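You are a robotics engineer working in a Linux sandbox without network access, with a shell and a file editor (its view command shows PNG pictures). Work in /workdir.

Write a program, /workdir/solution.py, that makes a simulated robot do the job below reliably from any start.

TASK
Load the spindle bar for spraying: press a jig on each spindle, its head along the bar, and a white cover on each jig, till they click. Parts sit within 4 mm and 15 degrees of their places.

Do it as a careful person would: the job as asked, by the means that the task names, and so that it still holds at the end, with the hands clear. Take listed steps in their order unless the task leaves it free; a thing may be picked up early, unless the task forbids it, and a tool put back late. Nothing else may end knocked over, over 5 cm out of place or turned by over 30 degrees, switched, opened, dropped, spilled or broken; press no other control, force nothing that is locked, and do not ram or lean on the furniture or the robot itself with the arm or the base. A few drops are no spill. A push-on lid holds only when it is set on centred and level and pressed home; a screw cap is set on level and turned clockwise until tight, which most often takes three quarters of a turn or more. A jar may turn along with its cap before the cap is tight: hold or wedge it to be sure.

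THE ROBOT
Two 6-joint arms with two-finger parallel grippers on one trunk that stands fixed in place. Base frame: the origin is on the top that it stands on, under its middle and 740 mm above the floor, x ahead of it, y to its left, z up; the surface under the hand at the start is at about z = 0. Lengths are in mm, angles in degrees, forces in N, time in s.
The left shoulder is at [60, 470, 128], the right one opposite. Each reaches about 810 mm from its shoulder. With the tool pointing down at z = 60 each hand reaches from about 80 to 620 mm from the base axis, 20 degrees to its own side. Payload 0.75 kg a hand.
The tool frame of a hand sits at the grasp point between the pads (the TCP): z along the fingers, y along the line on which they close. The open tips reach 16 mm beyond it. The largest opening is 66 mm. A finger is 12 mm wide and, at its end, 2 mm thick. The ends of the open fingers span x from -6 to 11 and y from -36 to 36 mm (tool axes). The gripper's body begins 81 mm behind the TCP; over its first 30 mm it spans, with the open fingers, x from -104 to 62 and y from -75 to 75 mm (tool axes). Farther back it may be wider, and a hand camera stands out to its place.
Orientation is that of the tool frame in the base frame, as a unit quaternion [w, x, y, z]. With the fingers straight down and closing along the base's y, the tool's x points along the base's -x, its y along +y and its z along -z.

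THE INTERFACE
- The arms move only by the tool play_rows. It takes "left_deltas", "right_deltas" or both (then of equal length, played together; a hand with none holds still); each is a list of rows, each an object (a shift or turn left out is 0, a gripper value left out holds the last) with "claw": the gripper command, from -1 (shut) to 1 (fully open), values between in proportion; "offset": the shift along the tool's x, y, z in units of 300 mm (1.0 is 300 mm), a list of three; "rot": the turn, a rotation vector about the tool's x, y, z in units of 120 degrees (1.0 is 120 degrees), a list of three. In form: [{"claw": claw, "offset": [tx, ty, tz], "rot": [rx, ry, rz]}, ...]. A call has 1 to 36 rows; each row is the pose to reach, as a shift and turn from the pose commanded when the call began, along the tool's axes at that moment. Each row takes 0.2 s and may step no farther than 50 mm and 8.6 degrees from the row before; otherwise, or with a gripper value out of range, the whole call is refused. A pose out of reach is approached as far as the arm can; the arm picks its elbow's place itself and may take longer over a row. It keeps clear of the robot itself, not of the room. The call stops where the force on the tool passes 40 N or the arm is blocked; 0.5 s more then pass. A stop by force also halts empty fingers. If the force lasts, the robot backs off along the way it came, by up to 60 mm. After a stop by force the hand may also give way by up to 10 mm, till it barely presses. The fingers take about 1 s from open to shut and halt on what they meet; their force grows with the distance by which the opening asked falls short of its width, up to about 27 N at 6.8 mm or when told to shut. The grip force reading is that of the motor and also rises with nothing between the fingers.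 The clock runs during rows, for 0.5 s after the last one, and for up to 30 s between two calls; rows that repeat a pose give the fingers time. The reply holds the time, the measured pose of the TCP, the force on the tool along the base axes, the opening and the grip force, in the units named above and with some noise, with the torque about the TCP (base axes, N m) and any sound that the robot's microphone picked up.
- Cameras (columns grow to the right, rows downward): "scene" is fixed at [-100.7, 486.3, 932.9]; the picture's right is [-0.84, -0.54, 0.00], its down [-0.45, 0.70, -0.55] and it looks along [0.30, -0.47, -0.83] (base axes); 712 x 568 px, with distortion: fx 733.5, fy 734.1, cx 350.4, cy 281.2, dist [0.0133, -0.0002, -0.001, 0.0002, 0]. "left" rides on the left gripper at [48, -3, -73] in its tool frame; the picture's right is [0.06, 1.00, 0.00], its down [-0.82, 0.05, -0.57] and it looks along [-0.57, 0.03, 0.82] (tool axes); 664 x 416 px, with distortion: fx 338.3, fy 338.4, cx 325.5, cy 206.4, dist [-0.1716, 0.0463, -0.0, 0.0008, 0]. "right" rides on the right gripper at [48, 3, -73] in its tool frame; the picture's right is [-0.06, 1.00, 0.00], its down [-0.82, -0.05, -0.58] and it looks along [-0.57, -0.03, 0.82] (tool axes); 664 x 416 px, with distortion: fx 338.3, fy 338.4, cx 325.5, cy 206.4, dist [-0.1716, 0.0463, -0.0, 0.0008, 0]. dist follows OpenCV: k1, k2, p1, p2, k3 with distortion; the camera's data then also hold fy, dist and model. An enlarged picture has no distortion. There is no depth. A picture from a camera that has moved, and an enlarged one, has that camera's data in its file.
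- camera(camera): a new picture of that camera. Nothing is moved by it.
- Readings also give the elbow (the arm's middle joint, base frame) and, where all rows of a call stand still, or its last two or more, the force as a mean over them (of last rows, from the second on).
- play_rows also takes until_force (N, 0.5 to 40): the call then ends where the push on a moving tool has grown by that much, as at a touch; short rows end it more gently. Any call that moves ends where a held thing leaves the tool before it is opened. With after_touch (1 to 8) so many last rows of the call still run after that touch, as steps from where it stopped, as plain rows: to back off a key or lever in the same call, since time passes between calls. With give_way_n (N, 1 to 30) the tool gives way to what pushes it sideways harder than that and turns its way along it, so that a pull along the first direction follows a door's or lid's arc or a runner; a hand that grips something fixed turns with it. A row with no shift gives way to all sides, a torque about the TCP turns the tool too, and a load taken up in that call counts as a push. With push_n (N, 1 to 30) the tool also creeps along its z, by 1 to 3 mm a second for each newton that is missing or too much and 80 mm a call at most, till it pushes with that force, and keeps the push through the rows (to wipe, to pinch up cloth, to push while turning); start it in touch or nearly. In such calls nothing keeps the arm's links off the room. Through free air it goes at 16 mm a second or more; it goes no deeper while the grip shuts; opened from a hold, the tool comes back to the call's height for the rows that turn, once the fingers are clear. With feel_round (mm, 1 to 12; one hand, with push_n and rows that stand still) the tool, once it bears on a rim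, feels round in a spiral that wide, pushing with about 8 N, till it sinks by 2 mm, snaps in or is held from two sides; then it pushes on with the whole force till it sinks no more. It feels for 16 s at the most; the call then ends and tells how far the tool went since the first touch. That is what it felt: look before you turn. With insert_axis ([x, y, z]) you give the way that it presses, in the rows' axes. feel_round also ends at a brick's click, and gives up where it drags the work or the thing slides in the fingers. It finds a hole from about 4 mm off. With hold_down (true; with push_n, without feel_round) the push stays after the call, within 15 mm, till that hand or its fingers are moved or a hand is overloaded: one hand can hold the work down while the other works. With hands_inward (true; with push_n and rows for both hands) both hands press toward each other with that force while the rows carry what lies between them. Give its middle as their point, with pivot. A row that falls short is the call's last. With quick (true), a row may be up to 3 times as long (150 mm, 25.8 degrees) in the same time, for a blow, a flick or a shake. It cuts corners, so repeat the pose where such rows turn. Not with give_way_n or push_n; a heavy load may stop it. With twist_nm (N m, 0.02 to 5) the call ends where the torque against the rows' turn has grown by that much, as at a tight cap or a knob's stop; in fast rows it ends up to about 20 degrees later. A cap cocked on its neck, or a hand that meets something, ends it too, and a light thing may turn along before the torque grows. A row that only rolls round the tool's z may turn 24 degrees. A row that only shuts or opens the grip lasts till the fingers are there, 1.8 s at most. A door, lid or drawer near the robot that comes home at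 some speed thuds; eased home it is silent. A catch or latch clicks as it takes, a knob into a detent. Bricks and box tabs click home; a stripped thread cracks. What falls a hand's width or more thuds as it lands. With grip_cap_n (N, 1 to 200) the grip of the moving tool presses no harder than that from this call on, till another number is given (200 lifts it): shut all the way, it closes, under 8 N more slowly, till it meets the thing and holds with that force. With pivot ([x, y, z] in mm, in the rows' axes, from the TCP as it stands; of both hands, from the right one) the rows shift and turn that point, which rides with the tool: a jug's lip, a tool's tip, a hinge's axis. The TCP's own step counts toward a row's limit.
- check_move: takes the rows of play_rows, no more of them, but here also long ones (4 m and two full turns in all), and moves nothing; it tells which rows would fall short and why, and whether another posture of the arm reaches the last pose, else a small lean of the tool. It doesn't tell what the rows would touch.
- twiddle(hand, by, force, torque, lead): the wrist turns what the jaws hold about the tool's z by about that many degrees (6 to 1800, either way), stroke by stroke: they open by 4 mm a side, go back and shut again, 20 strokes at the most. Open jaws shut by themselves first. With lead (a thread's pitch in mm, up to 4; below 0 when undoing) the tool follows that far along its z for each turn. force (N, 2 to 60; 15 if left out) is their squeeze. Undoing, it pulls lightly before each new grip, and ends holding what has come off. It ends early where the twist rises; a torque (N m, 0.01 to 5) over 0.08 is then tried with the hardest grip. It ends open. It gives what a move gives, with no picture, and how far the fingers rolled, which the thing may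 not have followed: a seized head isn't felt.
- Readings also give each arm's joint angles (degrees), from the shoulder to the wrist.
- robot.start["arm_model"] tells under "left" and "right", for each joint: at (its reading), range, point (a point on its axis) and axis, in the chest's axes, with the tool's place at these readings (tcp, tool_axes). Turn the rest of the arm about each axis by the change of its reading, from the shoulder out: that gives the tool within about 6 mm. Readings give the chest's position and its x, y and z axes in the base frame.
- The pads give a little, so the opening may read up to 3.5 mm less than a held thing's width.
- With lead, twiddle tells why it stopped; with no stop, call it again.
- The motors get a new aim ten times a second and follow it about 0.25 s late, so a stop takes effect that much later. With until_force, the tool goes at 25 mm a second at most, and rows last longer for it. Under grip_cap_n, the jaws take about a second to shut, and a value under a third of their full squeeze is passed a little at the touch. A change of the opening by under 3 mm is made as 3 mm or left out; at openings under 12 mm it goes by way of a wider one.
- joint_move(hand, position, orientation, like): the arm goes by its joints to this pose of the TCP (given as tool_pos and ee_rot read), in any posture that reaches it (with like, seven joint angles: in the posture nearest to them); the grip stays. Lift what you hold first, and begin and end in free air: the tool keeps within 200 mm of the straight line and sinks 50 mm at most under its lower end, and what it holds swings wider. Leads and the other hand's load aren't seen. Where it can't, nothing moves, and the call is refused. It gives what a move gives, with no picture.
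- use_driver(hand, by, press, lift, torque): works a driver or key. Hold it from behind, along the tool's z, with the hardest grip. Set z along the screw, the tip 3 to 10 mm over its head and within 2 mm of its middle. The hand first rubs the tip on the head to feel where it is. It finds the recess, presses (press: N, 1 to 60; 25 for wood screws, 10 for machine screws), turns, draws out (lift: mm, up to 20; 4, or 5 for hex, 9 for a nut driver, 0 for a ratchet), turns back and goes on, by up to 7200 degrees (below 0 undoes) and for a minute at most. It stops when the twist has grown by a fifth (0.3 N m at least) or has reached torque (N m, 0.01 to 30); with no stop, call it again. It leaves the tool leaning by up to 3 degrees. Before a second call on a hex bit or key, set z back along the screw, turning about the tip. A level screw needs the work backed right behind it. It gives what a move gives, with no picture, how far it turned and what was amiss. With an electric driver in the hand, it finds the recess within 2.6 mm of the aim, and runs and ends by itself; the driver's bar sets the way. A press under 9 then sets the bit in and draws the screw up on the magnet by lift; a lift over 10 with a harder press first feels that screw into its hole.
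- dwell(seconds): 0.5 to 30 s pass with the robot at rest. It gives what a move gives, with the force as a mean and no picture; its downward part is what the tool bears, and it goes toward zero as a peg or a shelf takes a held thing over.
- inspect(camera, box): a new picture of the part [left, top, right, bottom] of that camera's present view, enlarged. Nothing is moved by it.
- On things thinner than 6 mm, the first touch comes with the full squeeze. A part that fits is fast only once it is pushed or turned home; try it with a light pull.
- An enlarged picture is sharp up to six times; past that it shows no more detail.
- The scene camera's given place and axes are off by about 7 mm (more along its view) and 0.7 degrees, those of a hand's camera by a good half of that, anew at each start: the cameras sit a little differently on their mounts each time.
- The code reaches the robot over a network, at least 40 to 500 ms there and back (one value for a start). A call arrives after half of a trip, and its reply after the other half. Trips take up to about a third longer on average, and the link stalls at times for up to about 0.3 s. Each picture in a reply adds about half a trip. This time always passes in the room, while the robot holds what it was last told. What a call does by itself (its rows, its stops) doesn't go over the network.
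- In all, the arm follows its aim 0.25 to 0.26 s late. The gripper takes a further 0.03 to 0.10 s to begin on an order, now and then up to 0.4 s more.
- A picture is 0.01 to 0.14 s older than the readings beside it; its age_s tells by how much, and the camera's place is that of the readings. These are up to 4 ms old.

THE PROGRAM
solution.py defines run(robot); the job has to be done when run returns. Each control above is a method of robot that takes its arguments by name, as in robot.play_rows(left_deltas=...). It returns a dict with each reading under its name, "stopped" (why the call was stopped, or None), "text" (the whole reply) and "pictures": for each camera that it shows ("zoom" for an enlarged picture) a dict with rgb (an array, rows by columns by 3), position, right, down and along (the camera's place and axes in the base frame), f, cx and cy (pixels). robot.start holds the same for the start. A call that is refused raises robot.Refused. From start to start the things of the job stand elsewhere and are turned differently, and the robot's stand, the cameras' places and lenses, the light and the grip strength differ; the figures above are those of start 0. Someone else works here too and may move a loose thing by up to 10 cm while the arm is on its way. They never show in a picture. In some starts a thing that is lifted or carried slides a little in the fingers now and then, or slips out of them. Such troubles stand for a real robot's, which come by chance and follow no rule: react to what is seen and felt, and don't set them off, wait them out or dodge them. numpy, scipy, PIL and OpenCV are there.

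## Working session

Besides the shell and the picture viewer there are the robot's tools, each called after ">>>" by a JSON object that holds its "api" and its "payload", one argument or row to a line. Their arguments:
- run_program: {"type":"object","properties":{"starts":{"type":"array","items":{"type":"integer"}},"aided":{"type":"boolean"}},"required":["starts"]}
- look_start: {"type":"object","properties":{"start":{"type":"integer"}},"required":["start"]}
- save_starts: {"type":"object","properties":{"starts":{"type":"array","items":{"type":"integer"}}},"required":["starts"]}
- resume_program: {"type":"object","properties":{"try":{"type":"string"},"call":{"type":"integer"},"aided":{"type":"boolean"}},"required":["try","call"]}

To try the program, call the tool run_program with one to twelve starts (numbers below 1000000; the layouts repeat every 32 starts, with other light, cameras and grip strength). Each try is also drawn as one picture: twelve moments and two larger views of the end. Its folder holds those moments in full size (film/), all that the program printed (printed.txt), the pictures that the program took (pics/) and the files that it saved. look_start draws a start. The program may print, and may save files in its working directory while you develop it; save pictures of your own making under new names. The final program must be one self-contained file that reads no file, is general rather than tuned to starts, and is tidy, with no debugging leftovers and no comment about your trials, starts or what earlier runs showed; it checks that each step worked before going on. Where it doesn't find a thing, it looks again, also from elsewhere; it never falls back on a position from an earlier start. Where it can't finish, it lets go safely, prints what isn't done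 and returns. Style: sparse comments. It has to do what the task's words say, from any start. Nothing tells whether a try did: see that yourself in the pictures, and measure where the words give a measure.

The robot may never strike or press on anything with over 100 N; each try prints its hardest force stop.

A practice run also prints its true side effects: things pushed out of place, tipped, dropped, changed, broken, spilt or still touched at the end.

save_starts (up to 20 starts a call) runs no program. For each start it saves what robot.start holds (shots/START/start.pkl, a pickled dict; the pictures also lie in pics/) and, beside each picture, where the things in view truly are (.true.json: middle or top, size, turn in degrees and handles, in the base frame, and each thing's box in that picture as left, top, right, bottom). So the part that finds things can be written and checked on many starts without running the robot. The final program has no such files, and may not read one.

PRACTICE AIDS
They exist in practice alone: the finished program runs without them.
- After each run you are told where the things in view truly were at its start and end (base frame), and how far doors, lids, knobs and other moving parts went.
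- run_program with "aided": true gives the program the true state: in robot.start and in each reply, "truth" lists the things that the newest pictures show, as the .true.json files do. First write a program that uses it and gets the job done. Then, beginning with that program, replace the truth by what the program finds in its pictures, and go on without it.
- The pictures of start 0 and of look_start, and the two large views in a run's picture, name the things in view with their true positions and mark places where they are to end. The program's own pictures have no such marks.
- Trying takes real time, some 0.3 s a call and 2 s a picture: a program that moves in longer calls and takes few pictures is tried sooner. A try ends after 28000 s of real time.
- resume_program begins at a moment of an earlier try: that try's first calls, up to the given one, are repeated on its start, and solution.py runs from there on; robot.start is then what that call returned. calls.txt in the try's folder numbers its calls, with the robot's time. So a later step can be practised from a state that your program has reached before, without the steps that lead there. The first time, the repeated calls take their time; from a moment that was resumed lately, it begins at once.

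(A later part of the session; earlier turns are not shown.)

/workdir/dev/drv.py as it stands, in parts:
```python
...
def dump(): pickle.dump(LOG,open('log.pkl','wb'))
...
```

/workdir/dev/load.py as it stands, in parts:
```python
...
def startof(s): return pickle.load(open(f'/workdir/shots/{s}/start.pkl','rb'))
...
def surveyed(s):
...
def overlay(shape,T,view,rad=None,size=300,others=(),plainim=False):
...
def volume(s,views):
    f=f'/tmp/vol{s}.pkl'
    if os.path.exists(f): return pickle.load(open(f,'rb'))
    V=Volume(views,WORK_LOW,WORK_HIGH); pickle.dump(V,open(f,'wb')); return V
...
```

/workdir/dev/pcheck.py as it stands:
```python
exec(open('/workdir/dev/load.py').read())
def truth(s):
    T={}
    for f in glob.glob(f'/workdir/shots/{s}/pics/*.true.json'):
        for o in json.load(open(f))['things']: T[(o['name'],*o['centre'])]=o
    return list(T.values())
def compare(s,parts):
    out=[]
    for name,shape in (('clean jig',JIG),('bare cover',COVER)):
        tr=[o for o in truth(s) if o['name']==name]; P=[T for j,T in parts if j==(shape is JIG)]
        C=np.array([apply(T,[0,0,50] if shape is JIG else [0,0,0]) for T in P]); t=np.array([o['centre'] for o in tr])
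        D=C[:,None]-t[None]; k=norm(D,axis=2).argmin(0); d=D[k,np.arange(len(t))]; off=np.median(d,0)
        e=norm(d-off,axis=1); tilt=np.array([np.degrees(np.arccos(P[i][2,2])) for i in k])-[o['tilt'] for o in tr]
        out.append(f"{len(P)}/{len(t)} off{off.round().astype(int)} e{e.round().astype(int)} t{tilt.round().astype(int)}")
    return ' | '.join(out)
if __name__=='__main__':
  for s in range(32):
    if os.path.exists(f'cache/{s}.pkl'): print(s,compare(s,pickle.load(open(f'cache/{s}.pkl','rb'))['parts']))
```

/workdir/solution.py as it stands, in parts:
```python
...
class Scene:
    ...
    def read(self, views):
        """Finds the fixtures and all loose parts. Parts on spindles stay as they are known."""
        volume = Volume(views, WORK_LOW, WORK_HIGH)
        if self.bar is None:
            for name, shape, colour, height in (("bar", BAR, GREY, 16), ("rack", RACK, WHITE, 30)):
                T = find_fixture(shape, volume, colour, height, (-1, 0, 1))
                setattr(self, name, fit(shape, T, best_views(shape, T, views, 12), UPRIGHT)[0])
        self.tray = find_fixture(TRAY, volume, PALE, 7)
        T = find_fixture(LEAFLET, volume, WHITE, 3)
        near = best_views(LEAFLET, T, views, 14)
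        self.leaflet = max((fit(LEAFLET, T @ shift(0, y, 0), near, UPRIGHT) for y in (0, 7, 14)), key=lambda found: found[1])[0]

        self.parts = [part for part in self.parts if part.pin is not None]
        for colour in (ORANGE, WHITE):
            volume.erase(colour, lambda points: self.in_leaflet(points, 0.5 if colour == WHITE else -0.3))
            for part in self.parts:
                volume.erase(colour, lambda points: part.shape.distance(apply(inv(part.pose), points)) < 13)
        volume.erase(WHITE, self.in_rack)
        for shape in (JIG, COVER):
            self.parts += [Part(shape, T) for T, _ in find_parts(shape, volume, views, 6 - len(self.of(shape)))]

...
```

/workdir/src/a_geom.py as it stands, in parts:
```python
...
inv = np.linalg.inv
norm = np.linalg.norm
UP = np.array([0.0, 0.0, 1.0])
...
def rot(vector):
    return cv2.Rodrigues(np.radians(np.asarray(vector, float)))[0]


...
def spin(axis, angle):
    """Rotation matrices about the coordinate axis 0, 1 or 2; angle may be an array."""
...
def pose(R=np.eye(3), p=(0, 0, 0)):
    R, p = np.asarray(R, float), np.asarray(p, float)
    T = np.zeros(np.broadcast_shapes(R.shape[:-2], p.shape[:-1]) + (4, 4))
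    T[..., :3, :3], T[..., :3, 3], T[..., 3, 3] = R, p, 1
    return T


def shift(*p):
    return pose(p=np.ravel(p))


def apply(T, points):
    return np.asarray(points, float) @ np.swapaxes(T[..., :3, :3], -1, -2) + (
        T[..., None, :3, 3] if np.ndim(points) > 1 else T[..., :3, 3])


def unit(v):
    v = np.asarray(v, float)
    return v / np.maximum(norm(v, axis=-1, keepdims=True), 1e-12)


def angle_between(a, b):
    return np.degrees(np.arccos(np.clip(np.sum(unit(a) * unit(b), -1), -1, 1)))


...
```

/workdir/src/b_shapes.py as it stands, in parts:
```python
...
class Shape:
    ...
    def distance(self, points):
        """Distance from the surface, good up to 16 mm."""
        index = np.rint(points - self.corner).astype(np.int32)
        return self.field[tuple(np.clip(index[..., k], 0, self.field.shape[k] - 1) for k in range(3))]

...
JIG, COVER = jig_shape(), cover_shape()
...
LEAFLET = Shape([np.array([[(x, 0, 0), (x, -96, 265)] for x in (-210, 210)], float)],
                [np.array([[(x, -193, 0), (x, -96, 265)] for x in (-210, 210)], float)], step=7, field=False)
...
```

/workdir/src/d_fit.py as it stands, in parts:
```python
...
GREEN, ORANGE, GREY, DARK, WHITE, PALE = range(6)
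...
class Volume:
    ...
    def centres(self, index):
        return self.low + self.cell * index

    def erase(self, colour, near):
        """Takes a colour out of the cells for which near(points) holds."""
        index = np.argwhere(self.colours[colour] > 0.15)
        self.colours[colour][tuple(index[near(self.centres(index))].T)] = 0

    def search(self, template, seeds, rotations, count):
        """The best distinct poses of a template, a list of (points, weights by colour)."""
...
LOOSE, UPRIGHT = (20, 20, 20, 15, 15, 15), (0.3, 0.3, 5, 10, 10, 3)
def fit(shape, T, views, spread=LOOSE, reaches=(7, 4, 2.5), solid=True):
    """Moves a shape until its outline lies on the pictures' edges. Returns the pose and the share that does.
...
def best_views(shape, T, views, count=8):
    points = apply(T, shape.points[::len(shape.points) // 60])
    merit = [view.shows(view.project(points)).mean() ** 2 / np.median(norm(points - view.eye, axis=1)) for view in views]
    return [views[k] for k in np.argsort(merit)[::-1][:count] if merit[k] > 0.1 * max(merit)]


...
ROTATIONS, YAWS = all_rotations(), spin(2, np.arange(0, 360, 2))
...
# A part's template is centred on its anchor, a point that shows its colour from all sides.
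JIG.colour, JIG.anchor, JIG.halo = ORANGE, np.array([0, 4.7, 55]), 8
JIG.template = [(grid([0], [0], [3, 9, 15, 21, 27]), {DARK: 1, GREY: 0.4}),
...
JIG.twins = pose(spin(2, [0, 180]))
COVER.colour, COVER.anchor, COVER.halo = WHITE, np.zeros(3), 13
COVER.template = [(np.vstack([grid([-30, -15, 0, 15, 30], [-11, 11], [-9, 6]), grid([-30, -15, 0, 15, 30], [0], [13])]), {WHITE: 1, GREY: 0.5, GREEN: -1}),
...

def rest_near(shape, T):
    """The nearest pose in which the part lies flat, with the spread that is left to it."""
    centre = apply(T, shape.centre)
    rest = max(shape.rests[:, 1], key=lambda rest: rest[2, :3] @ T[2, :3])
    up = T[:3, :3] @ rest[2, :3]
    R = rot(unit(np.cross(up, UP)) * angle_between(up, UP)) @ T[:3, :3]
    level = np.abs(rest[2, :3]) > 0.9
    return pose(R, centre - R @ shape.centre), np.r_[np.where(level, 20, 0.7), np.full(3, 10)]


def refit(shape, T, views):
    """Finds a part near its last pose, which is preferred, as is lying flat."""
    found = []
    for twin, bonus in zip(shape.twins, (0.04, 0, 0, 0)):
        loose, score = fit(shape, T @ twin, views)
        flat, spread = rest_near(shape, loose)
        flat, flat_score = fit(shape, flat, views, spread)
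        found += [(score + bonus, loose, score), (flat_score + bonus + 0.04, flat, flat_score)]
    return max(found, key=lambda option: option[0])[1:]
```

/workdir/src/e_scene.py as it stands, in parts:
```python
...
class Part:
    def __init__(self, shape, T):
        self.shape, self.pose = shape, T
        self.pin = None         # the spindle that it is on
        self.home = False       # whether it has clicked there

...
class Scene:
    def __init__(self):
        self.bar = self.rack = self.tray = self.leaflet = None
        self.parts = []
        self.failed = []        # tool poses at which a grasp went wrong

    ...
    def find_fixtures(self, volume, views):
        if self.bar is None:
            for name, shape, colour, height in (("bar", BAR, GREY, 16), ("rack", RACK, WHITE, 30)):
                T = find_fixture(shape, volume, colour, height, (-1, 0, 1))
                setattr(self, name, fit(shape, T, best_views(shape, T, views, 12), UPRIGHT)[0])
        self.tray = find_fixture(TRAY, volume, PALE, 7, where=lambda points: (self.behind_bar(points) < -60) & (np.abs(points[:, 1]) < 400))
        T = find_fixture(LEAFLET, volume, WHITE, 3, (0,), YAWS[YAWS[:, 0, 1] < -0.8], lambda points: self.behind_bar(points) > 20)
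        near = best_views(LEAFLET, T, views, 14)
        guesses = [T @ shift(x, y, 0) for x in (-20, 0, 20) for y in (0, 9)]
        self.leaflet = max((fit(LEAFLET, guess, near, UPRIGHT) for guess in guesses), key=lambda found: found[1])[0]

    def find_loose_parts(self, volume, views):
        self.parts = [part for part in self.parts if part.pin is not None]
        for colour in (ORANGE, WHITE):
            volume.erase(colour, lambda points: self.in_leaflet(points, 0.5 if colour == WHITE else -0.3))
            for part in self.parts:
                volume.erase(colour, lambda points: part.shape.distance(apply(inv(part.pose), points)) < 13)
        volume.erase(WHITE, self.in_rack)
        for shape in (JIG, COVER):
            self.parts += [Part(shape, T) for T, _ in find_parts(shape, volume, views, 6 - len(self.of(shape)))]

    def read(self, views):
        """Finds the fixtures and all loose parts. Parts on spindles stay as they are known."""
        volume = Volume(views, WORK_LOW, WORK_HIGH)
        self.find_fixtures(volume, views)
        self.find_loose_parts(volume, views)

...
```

View /workdir/v/a.jpg

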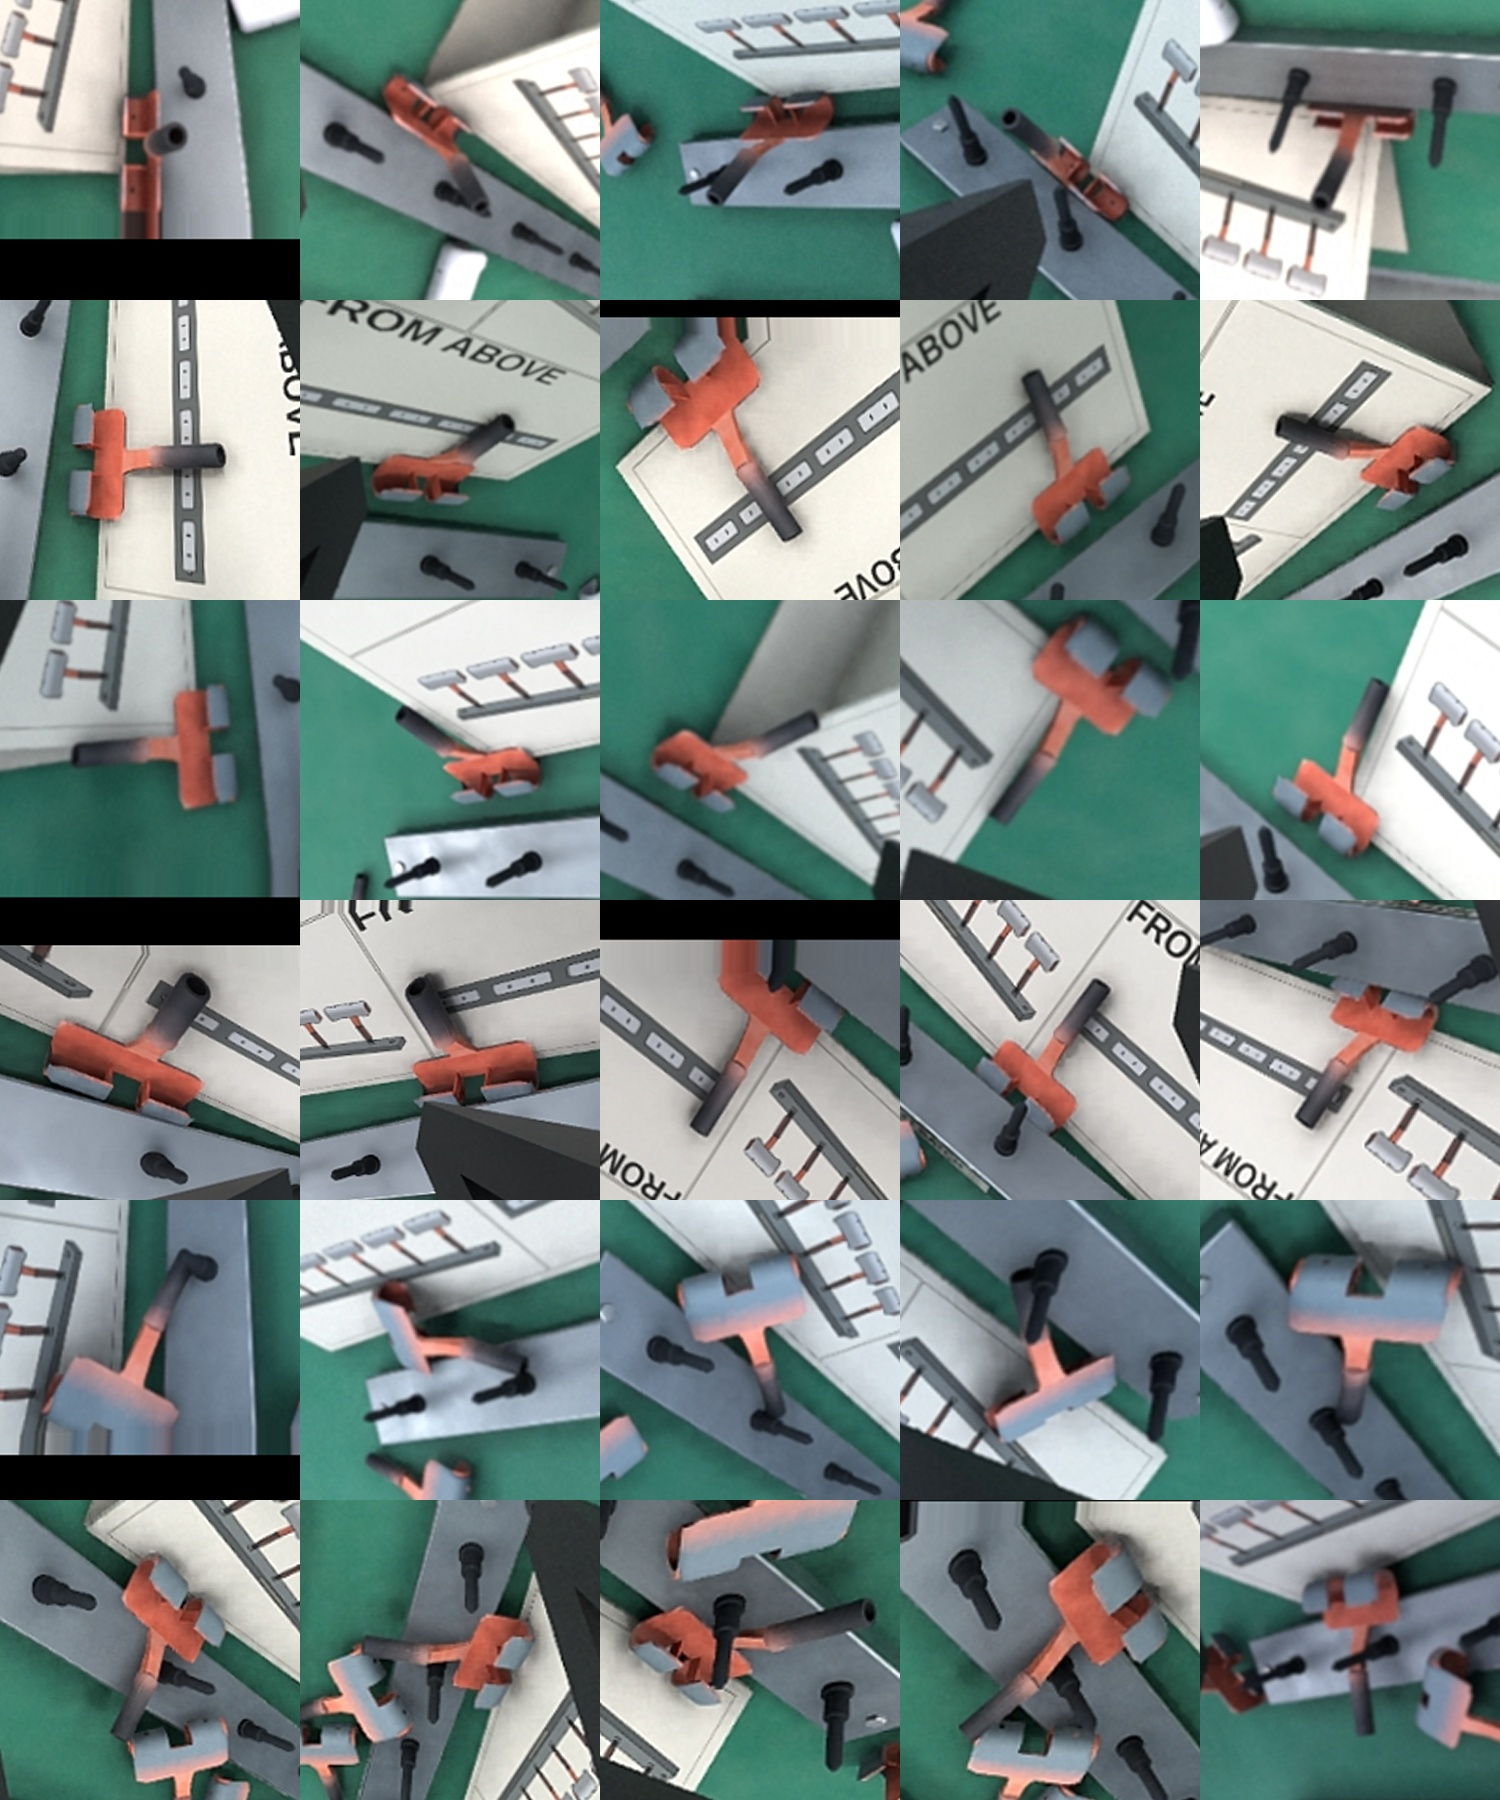

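```bash
cd /workdir && python - <<'E'
s=open('src/e_scene.py').read()
s=s.replace("""        guesses = [T @ shift(x, y, 0) for x in (-20, 0, 20) for y in (0, 9)]
        self.leaflet = max((fit(LEAFLET, guess, near, UPRIGHT) for guess in guesses), key=lambda found: found[1])[0]
""","""        self.leaflet = max((fit(LEAFLET, T @ shift(0, y, 0), near, UPRIGHT) for y in (0, 7, 14)), key=lambda found: found[1])[0]
""")
open('src/e_scene.py','w').write(s)
E
cat > t.py <<'E'
exec(open('/workdir/dev/pcheck.py').read().split("if __name__")[0])
ims=[]
for s in (29,12,16):
    models,views,_=surveyed(s); c=pickle.load(open(f'cache/{s}.pkl','rb'))
    for j,T in c['parts']:
        T=inv(c['level'])@T
        if not j and 0.3<T[2,2]<.97 and len(ims)<20:
            near=best_views(COVER,T,views,10)
            print(s,T[:3,3],T[2,:3],fit(COVER,T,near)[1],[round(fit(COVER,*(lambda f:(f[0],near,f[1]))(rest_near(COVER,T@tw)))[1],2) for tw in COVER.twins])
            U=pose(spin(2,np.degrees(np.arctan2(T[1,0],T[0,0]))),T[:3,3]); U,sc=fit(COVER,U,near,(.7,.7,20,10,10,10)); print('  up',U[:3,3],sc)
            ims+=[overlay(COVER,U,v,rad=55,size=300) for v in near[:5]]
cv2.imwrite('v/a.jpg',np.vstack([np.hstack(ims[k:k+5]) for k in range(0,len(ims),5)]))
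s=4; models,views,_=surveyed(s); V=volume(s,views); sc=Scene(); sc.find_fixtures(V,views)
_bf=best_fit
def best_fit(sh,g,v):
    r=_bf(sh,g,v)
    if sh is JIG: print(apply(g[0],[0,0,50]).round(),apply(r[0],[0,0,50]).round(),r[0][2,2].round(2),round(r[1],2))
    return r
sc.find_loose_parts(V,views)
E
python t.py
```

```text
29 [ 204.39 -121.97   20.01] [0.02 0.31 0.95] 0.5524925445458316 [0.61, 0.51, 0.49, 0.49]
  up [ 202.83 -121.73   19.2 ] 0.6056540736092271
29 [ 248.63 -202.15   20.61] [0.02 0.82 0.57] 0.5455453639232122 [0.51, 0.51, 0.51, 0.64]
  up [ 245.97 -201.93   19.12] 0.6377565617738935
29 [ 202.35 -202.8    19.65] [0.01 0.31 0.95] 0.6102368089076774 [0.6, 0.45, 0.44, 0.44]
  up [ 203.65 -202.66   19.5 ] 0.601504274687079
12 [320.53 -81.75  19.91] [0.02 0.47 0.88] 0.5002913797558598 [0.59, 0.5, 0.46, 0.47]
  up [322.49 -81.6   19.27] 0.595168473057516
[116. 134.  11.] [113. 134.  11.] -0.04 0.43
[404. 163.  43.] [411. 169.  42.] -0.9 0.4
[146. -11.  10.] [145. -13.   8.] 0.03 0.57
[442. 363.   7.] [445. 363.   4.] 0.06 0.52
[209. 129.  19.] [206. 130.  18.] 0.26 0.52
[119. 135.  -4.] [109. 153.   9.] -0.08 0.29
[400. 153.  40.] [398. 151.  41.] -0.93 0.32
[407. 149.  43.] [405. 155.  42.] -0.92 0.34
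[119. 137.  29.] [114. 136.  16.] 0.08 0.34
[439. 363.  19.] [444. 363.   5.] 0.07 0.52
[122. 134.  29.] [113. 136.  14.] 0.03 0.39
[406. 151.  42.] [398. 151.  41.] -0.93 0.31
[447. 370.  22.] [442. 364.  12.] 0.25 0.33
[111. 170.  83.] [106. 159.  20.] -0.05 0.37
[204. 121.  34.] [207. 132.  13.] 0.14 0.31
[401. 398.  95.] [397. 385.  87.] 0.43 0.12
[148. -19.   6.] [146. -15.   2.] -0.1 0.27
[443. 364.  20.] [445. 360.  -0.] -0.05 0.3
[204. 127.  36.] [218. 128.  22.] 0.36 0.28
[144. -20.  -2.] [144. -14.  16.] 0.3 0.3
[446. 361.  -3.] [445. 363.   4.] 0.06 0.53
```

View /workdir/v/a.jpg

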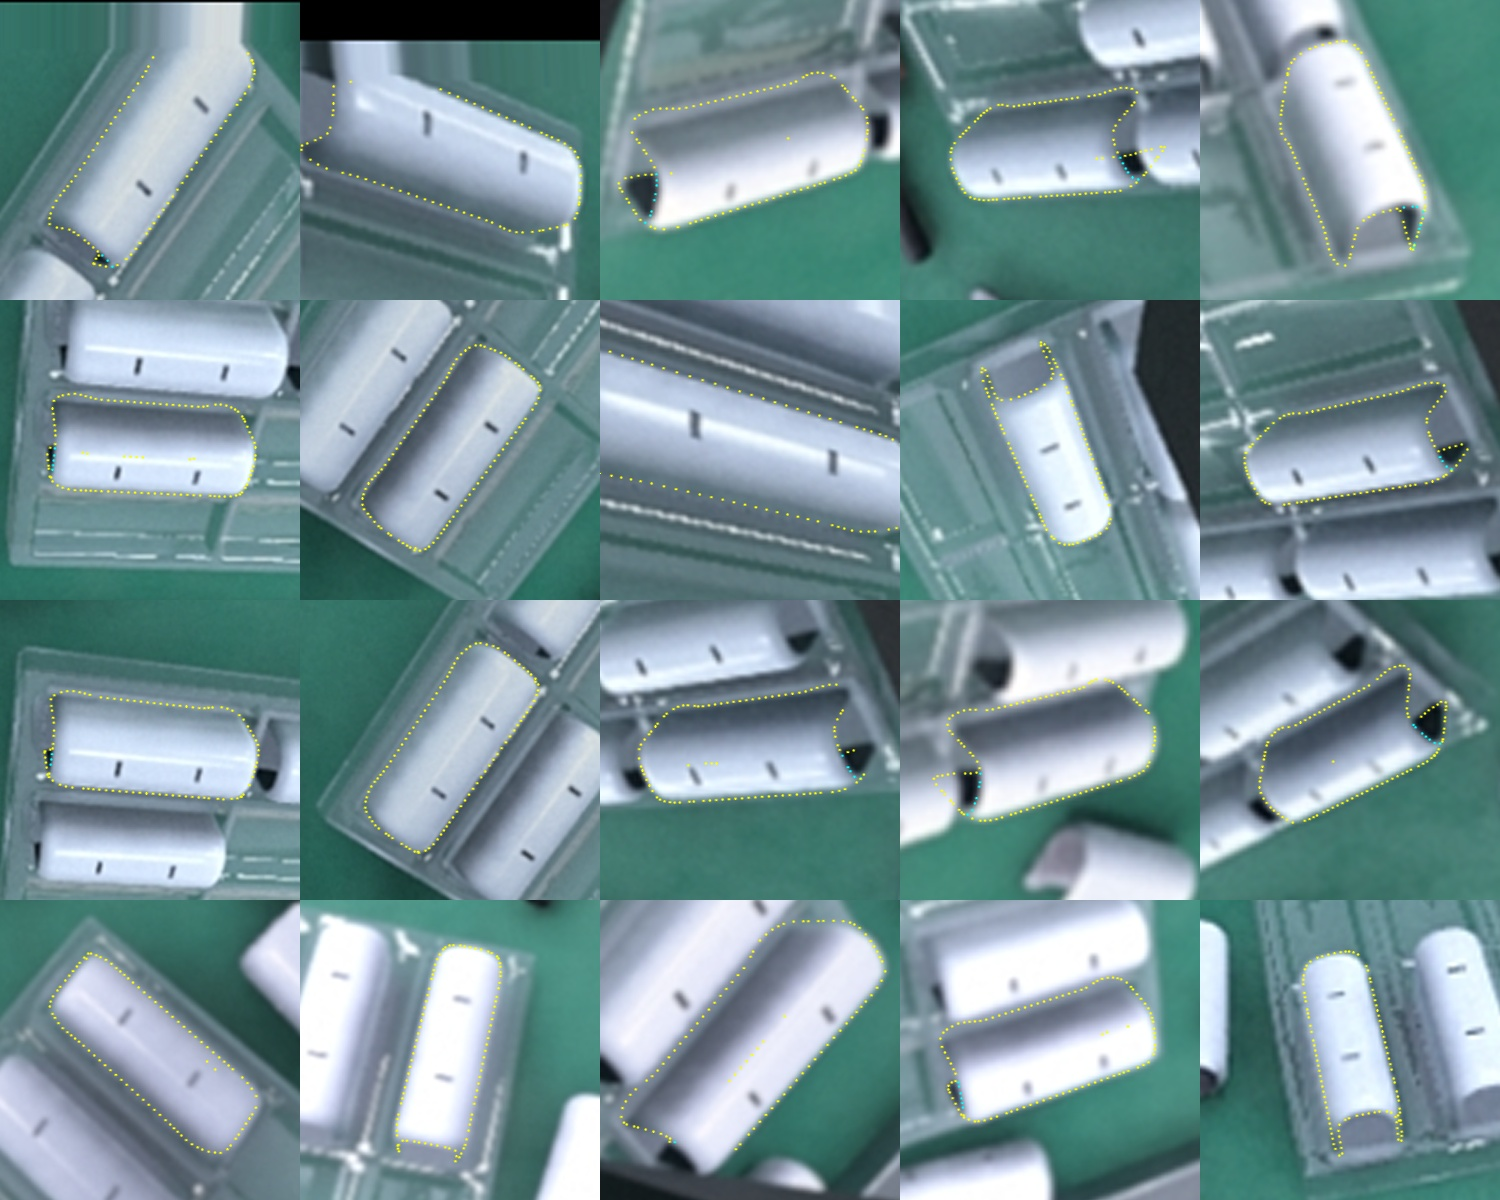

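```bash
cd /workdir && python - <<'E'
s=open('src/d_fit.py').read()
i=s.index("def best_fit(")
s=s[:i]+'''def rest_near(shape, T):
    """The nearest pose in which the part lies flat, with the spread that is left to it."""
    centre = apply(T, shape.centre)
    rest = max(shape.rests[:, 1], key=lambda rest: rest[2, :3] @ T[2, :3])
    up = T[:3, :3] @ rest[2, :3]
    R = rot(unit(np.cross(up, UP)) * angle_between(up, UP)) @ T[:3, :3]
    level = np.abs(rest[2, :3]) > 0.9
    return pose(R, centre - R @ shape.centre), np.r_[np.where(level, 20, 0.7), np.full(3, 10)]


def refit(shape, T, views, loyalty=0.04):
    """Fits a part near T and in its look-alike poses. Lying flat is preferred, and T's own way up by loyalty."""
    found = []
    for twin, bonus in zip(shape.twins, (loyalty, 0, 0, 0)):
        loose, score = fit(shape, T @ twin, views)
        flat, spread = rest_near(shape, loose)
        flat, flat_score = fit(shape, flat, views, spread)
        found += [(score + bonus, loose, score), (flat_score + bonus + shape.flatness, flat, flat_score)]
    return max(found, key=lambda option: option[0])[1:]


def best_fit(shape, guesses, views):
    near = best_views(shape, guesses[0], views)
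    if not near:
        return guesses[0], 0.0
    T = max((fit(shape, guess, near) for guess in guesses), key=lambda found: found[1])[0]
    return refit(shape, T, best_views(shape, T, views, 10) or near, 0)


def overlap(shape, A, B):
    return np.mean(shape.distance(apply(inv(A) @ B, shape.points)) < 2.5)


def find_parts(shape, volume, views, wanted):
    """Poses and scores of loose parts, found one colour blob after the other."""
    found = []
    template = [(points - shape.anchor, weights) for points, weights in shape.template]
    for _ in range(2 * wanted + 3):
        blobs = ndimage.uniform_filter(volume.colours[shape.colour], 3)
        peak = np.array(np.unravel_index(blobs.argmax(), blobs.shape))
        if blobs.max() < 0.3 or sum(score > 0.42 for _, score in found) >= wanted:
            break
        seeds = np.argwhere(blobs > 0.5 * blobs.max())
        seeds = seeds[norm(seeds - peak, axis=1) < 45 / volume.cell]
        seeds = seeds[np.argsort(-blobs[tuple(seeds.T)])[:1200:2]]
        guesses = [T @ shift(-shape.anchor) for T in volume.search(template, seeds, ROTATIONS, 10)]
        T, score = best_fit(shape, guesses, views)
        rivals = [other for other in found if overlap(shape, T, other[0]) > (0.3 if score > 0.42 else 0.15)]
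        if score > 0.34 and all(score > other[1] + 0.02 for other in rivals):
            found = [other for other in found if all(other is not rival for rival in rivals)] + [(T, score)]
            volume.erase(shape.colour, lambda points: shape.distance(apply(inv(T), points)) < shape.halo)
        else:
            volume.erase(shape.colour, lambda points: norm(points - volume.centres(peak), axis=1) < 25)
    return sorted(found, key=lambda part: -part[1])[:wanted]
'''
s=s.replace("JIG.colour, JIG.anchor, JIG.halo = ORANGE, np.array([0, 4.7, 55]), 8","JIG.colour, JIG.anchor, JIG.halo, JIG.flatness = ORANGE, np.array([0, 4.7, 55]), 8, 0.02")
s=s.replace("COVER.colour, COVER.anchor, COVER.halo = WHITE, np.zeros(3), 13","COVER.colour, COVER.anchor, COVER.halo, COVER.flatness = WHITE, np.zeros(3), 13, 0.05")
open('src/d_fit.py','w').write(s)
s=open('src/e_scene.py').read()
s=s.replace("""    def __init__(self, shape, T):
        self.shape, self.pose = shape, T
""","""    def __init__(self, shape, T, score=1.0):
        self.shape, self.pose = shape, T
        self.score = score      # how well that pose fits the pictures
""")
s=s.replace("[Part(shape, T) for T, _ in find_parts(","[Part(shape, *found) for found in find_parts(")
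open('src/e_scene.py','w').write(s)
E
cat > dev/recache.py <<'E'
exec(open('/workdir/dev/pcheck.py').read().split("if __name__")[0])
for s in map(int,sys.argv[1:]):
    models,views,_=surveyed(s); V=volume(s,views); sc=Scene(); t=time.time(); sc.find_fixtures(V,views); sc.find_loose_parts(V,views); level=sc.level()
    parts=[(p.shape is JIG,p.pose) for p in sc.parts]
    print(s,compare(s,parts),' '.join(f'{p.score:.2f}'[2:] for p in sc.parts),round(time.time()-t),flush=True)
    pickle.dump(dict(key=startof(s)['left_tool_pos'],fix=(sc.bar,sc.rack,sc.tray,sc.leaflet),parts=parts,scores=[p.score for p in sc.parts],level=level,errors={k:m.errors for k,m in models.items()}),open(f'cache/{s}.pkl','wb'))
E
(python dev/recache.py $(seq 0 2 31) > /tmp/a.txt & python dev/recache.py $(seq 1 2 31) >/tmp/b.txt; wait); sort -n /tmp/a.txt /tmp/b.txt | sed 's/off\[[^]]*\]//g'
```

```text
0 6/6  e[1 1 0 0 1 1] t[0 0 0 0 0 0] | 6/6  e[1 0 1 0 1 1] t[-1  0 -1  0  0  0] 73 68 67 65 64 62 88 85 83 78 77 61 15
1 6/6  e[0 1 1 1 1 1] t[ 0 -2  0  2  0  0] | 6/6  e[1 1 1 0 1 1] t[-1  0  0  0 -1  1] 67 66 65 63 62 52 89 86 86 84 68 67 15
2 6/6  e[1 1 2 3 2 0] t[ 0 -1 -1  0  0  0] | 6/6  e[2 1 2 2 1 1] t[-1 -1  0  0  0  0] 70 70 67 67 64 62 84 82 82 81 63 59 14
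3 6/6  e[1 2 0 1 0 1] t[0 0 0 0 0 0] | 6/6  e[1 2 0 1 1 1] t[ 0  0  0  0 -1  0] 70 70 70 70 69 62 87 86 84 81 80 79 15
4 6/6  e[5 1 1 1 1 2] t[-1  0  1  0  0  0] | 6/6  e[0 2 1 1 0 1] t[-1 -1  0  0 -1 -1] 57 52 51 43 43 40 85 84 82 81 81 79 25
5 6/6  e[1 1 1 0 1 1] t[ 1  0 -1 -1  0  0] | 6/6  e[1 1 1 0 0 0] t[ 0 -1  0 -1  0 -1] 68 64 63 63 62 57 88 85 85 82 81 78 17
6 6/6  e[1 1 1 0 2 0] t[-1  0  0  0 -2  0] | 6/6  e[1 2 1 1 0 1] t[ 0  0 -1 -1  0  0] 64 64 59 59 56 55 85 84 74 72 69 65 15
7 6/6  e[0 0 0 0 1 0] t[0 0 0 0 0 0] | 6/6  e[1 1 1 0 1 1] t[ 0  0 -1 -1 -1 -1] 63 62 59 58 56 54 84 82 82 82 81 79 16
8 6/6  e[2 1 1 1 1 1] t[ 0  0 -1  0  0 -1] | 6/6  e[1 2 0 0 1 1] t[-1  0  0 -1 -1  0] 66 65 64 64 62 59 86 85 83 82 82 81 17
9 6/5  e[1 1 0 2 1] t[-1  0  1  0  1] | 6/6  e[1 1 2 1 1 1] t[-1 -1  0 -1  0 -1] 67 67 66 66 64 64 86 81 78 75 75 66 16
10 6/6  e[1 1 1 0 0 0] t[-2  0  0 -1  0  0] | 6/6  e[1 1 0 1 1 0] t[-1  0  0 -1 -1  0] 73 72 67 67 66 57 89 88 88 87 84 84 16
11 6/6  e[1 1 2 3 4 2] t[0 0 0 0 0 0] | 6/6  e[4 3 3 1 1 1] t[-1 -1 -1 -1  1 -1] 70 68 68 67 66 62 88 86 84 83 81 66 16
12 6/6  e[0 1 0 1 1 1] t[ 0 -1 -1  0 -1  0] | 6/6  e[0 1 0 1 2 1] t[ 0 -1  1 -1  0  0] 68 65 65 65 61 57 85 78 76 74 59 58 15
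13 6/6  e[1 1 1 2 1 2] t[0 0 0 0 0 1] | 6/6  e[1 1 0 1 1 1] t[0 0 0 0 0 0] 73 69 68 68 65 61 86 83 82 81 80 61 15
14 6/6  e[0 0 1 1 0 0] t[ 0 -1 -1  1  0  0] | 6/6  e[0 0 0 1 0 1] t[-1 -1 -1  0  0 -1] 65 62 62 61 59 56 90 83 82 81 81 80 18
15 6/6  e[1 1 1 0 0 1] t[0 0 0 0 0 0] | 6/6  e[0 1 0 1 0 0] t[-1  0  0 -1 -1  0] 70 68 65 65 65 63 91 91 89 88 85 83 15
16 6/6  e[1 1 1 1 3 1] t[-1  0  1  0  0  0] | 6/6  e[1 0 1 2 1 0] t[ 0  1 -1  0  0 -1] 72 69 64 63 61 54 86 82 80 74 69 65 15
17 6/6  e[0 0 1 1 1 1] t[0 0 0 0 0 0] | 6/5  e[0 0 1 0 1] t[ 0  0 -1  0 -1] 69 69 68 68 64 63 88 87 86 86 85 82 15
18 6/6  e[0 1 1 1 0 1] t[ 0  1  0 -1  1  0] | 6/6  e[1 1 0 0 1 0] t[0 0 0 0 0 0] 74 71 71 70 68 68 91 91 89 88 88 87 17
19 6/6  e[1 1 1 1 1 1] t[0 0 0 0 0 0] | 6/6  e[1 1 1 2 1 1] t[ 0  0  0 -1  0  0] 75 69 69 68 66 65 88 87 87 86 85 79 14
20 6/6  e[2 0 2 3 0 2] t[ 0  0  0 -3  0  0] | 6/6  e[0 1 1 1 3 2] t[ 0 -1  0  0  0  1] 71 71 69 67 64 64 91 85 83 83 78 65 16
21 6/6  e[1 0 1 1 2 0] t[ 0  0  0 -1  0 -1] | 6/6  e[1 1 1 1 1 0] t[ 0 -1  1  0 -1 -1] 65 63 63 61 61 57 83 83 81 80 77 62 17
22 6/6  e[4 2 6 1 6 6] t[ 0 -1  0 -1  0  1] | 6/6  e[5 2 2 5 1 2] t[ 0  0  0  0  0 -1] 70 67 66 66 63 62 89 85 82 82 74 73 16
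23 6/6  e[1 0 1 0 1 2] t[0 0 0 0 0 0] | 6/6  e[1 1 0 1 1 0] t[ 0  0 -1  0  0 -1] 75 74 74 73 71 69 89 89 88 86 85 70 16
24 6/6  e[1 1 0 0 0 1] t[ 0  0  0 -1  0 -1] | 6/6  e[1 1 0 1 1 1] t[-1  0 -1 -1 -1  1] 63 61 61 61 59 58 87 85 82 76 76 58 16
25 6/6  e[1 2 2 3 3 1] t[-1  0 -1  0  0  0] | 6/6  e[1 3 3 1 3 3] t[-1 -1 -1  0 -1  0] 60 59 58 58 54 42 88 83 77 75 75 60 16
26 6/6  e[1 1 1 0 1 1] t[ 0 -1  0  0  0  0] | 6/6  e[0 1 0 1 0 1] t[ 0  0 -1  0  0 -1] 63 61 60 60 57 56 88 87 85 84 79 75 16
27 6/5  e[3 2 1 2 3] t[0 0 0 0 0] | 6/6  e[2 2 3 2 1 3] t[-1 -1  0 -1  0  0] 69 68 68 66 65 64 92 87 86 85 83 65 16
28 6/6  e[2 1 1 1 1 1] t[-1  0 -1  0  0  1] | 6/5  e[0 1 1 0 1] t[-1 -1 -1  0  0] 64 64 64 63 62 61 84 82 79 79 78 64 16
29 6/6  e[1 0 0 1 1 1] t[ 0  0  0 -1  0  0] | 6/6  e[1 1 1 1 1 0] t[ 0 -1 -1  1  0  0] 66 64 62 61 61 60 84 83 83 64 61 60 16
30 6/6  e[2 1 1 2 0 1] t[0 0 0 0 0 0] | 6/6  e[1 1 1 1 1 2] t[ 1  0  0 -1  0  0] 75 73 73 72 72 71 92 90 89 88 87 73 15
31 6/6  e[1 2 1 1 2 2] t[ 0  0 -1 -1  0  0] | 6/6  e[1 2 2 3 1 3] t[-1  0  0  0  0 -1] 68 68 64 61 60 56 88 83 82 80 78 59 18
```

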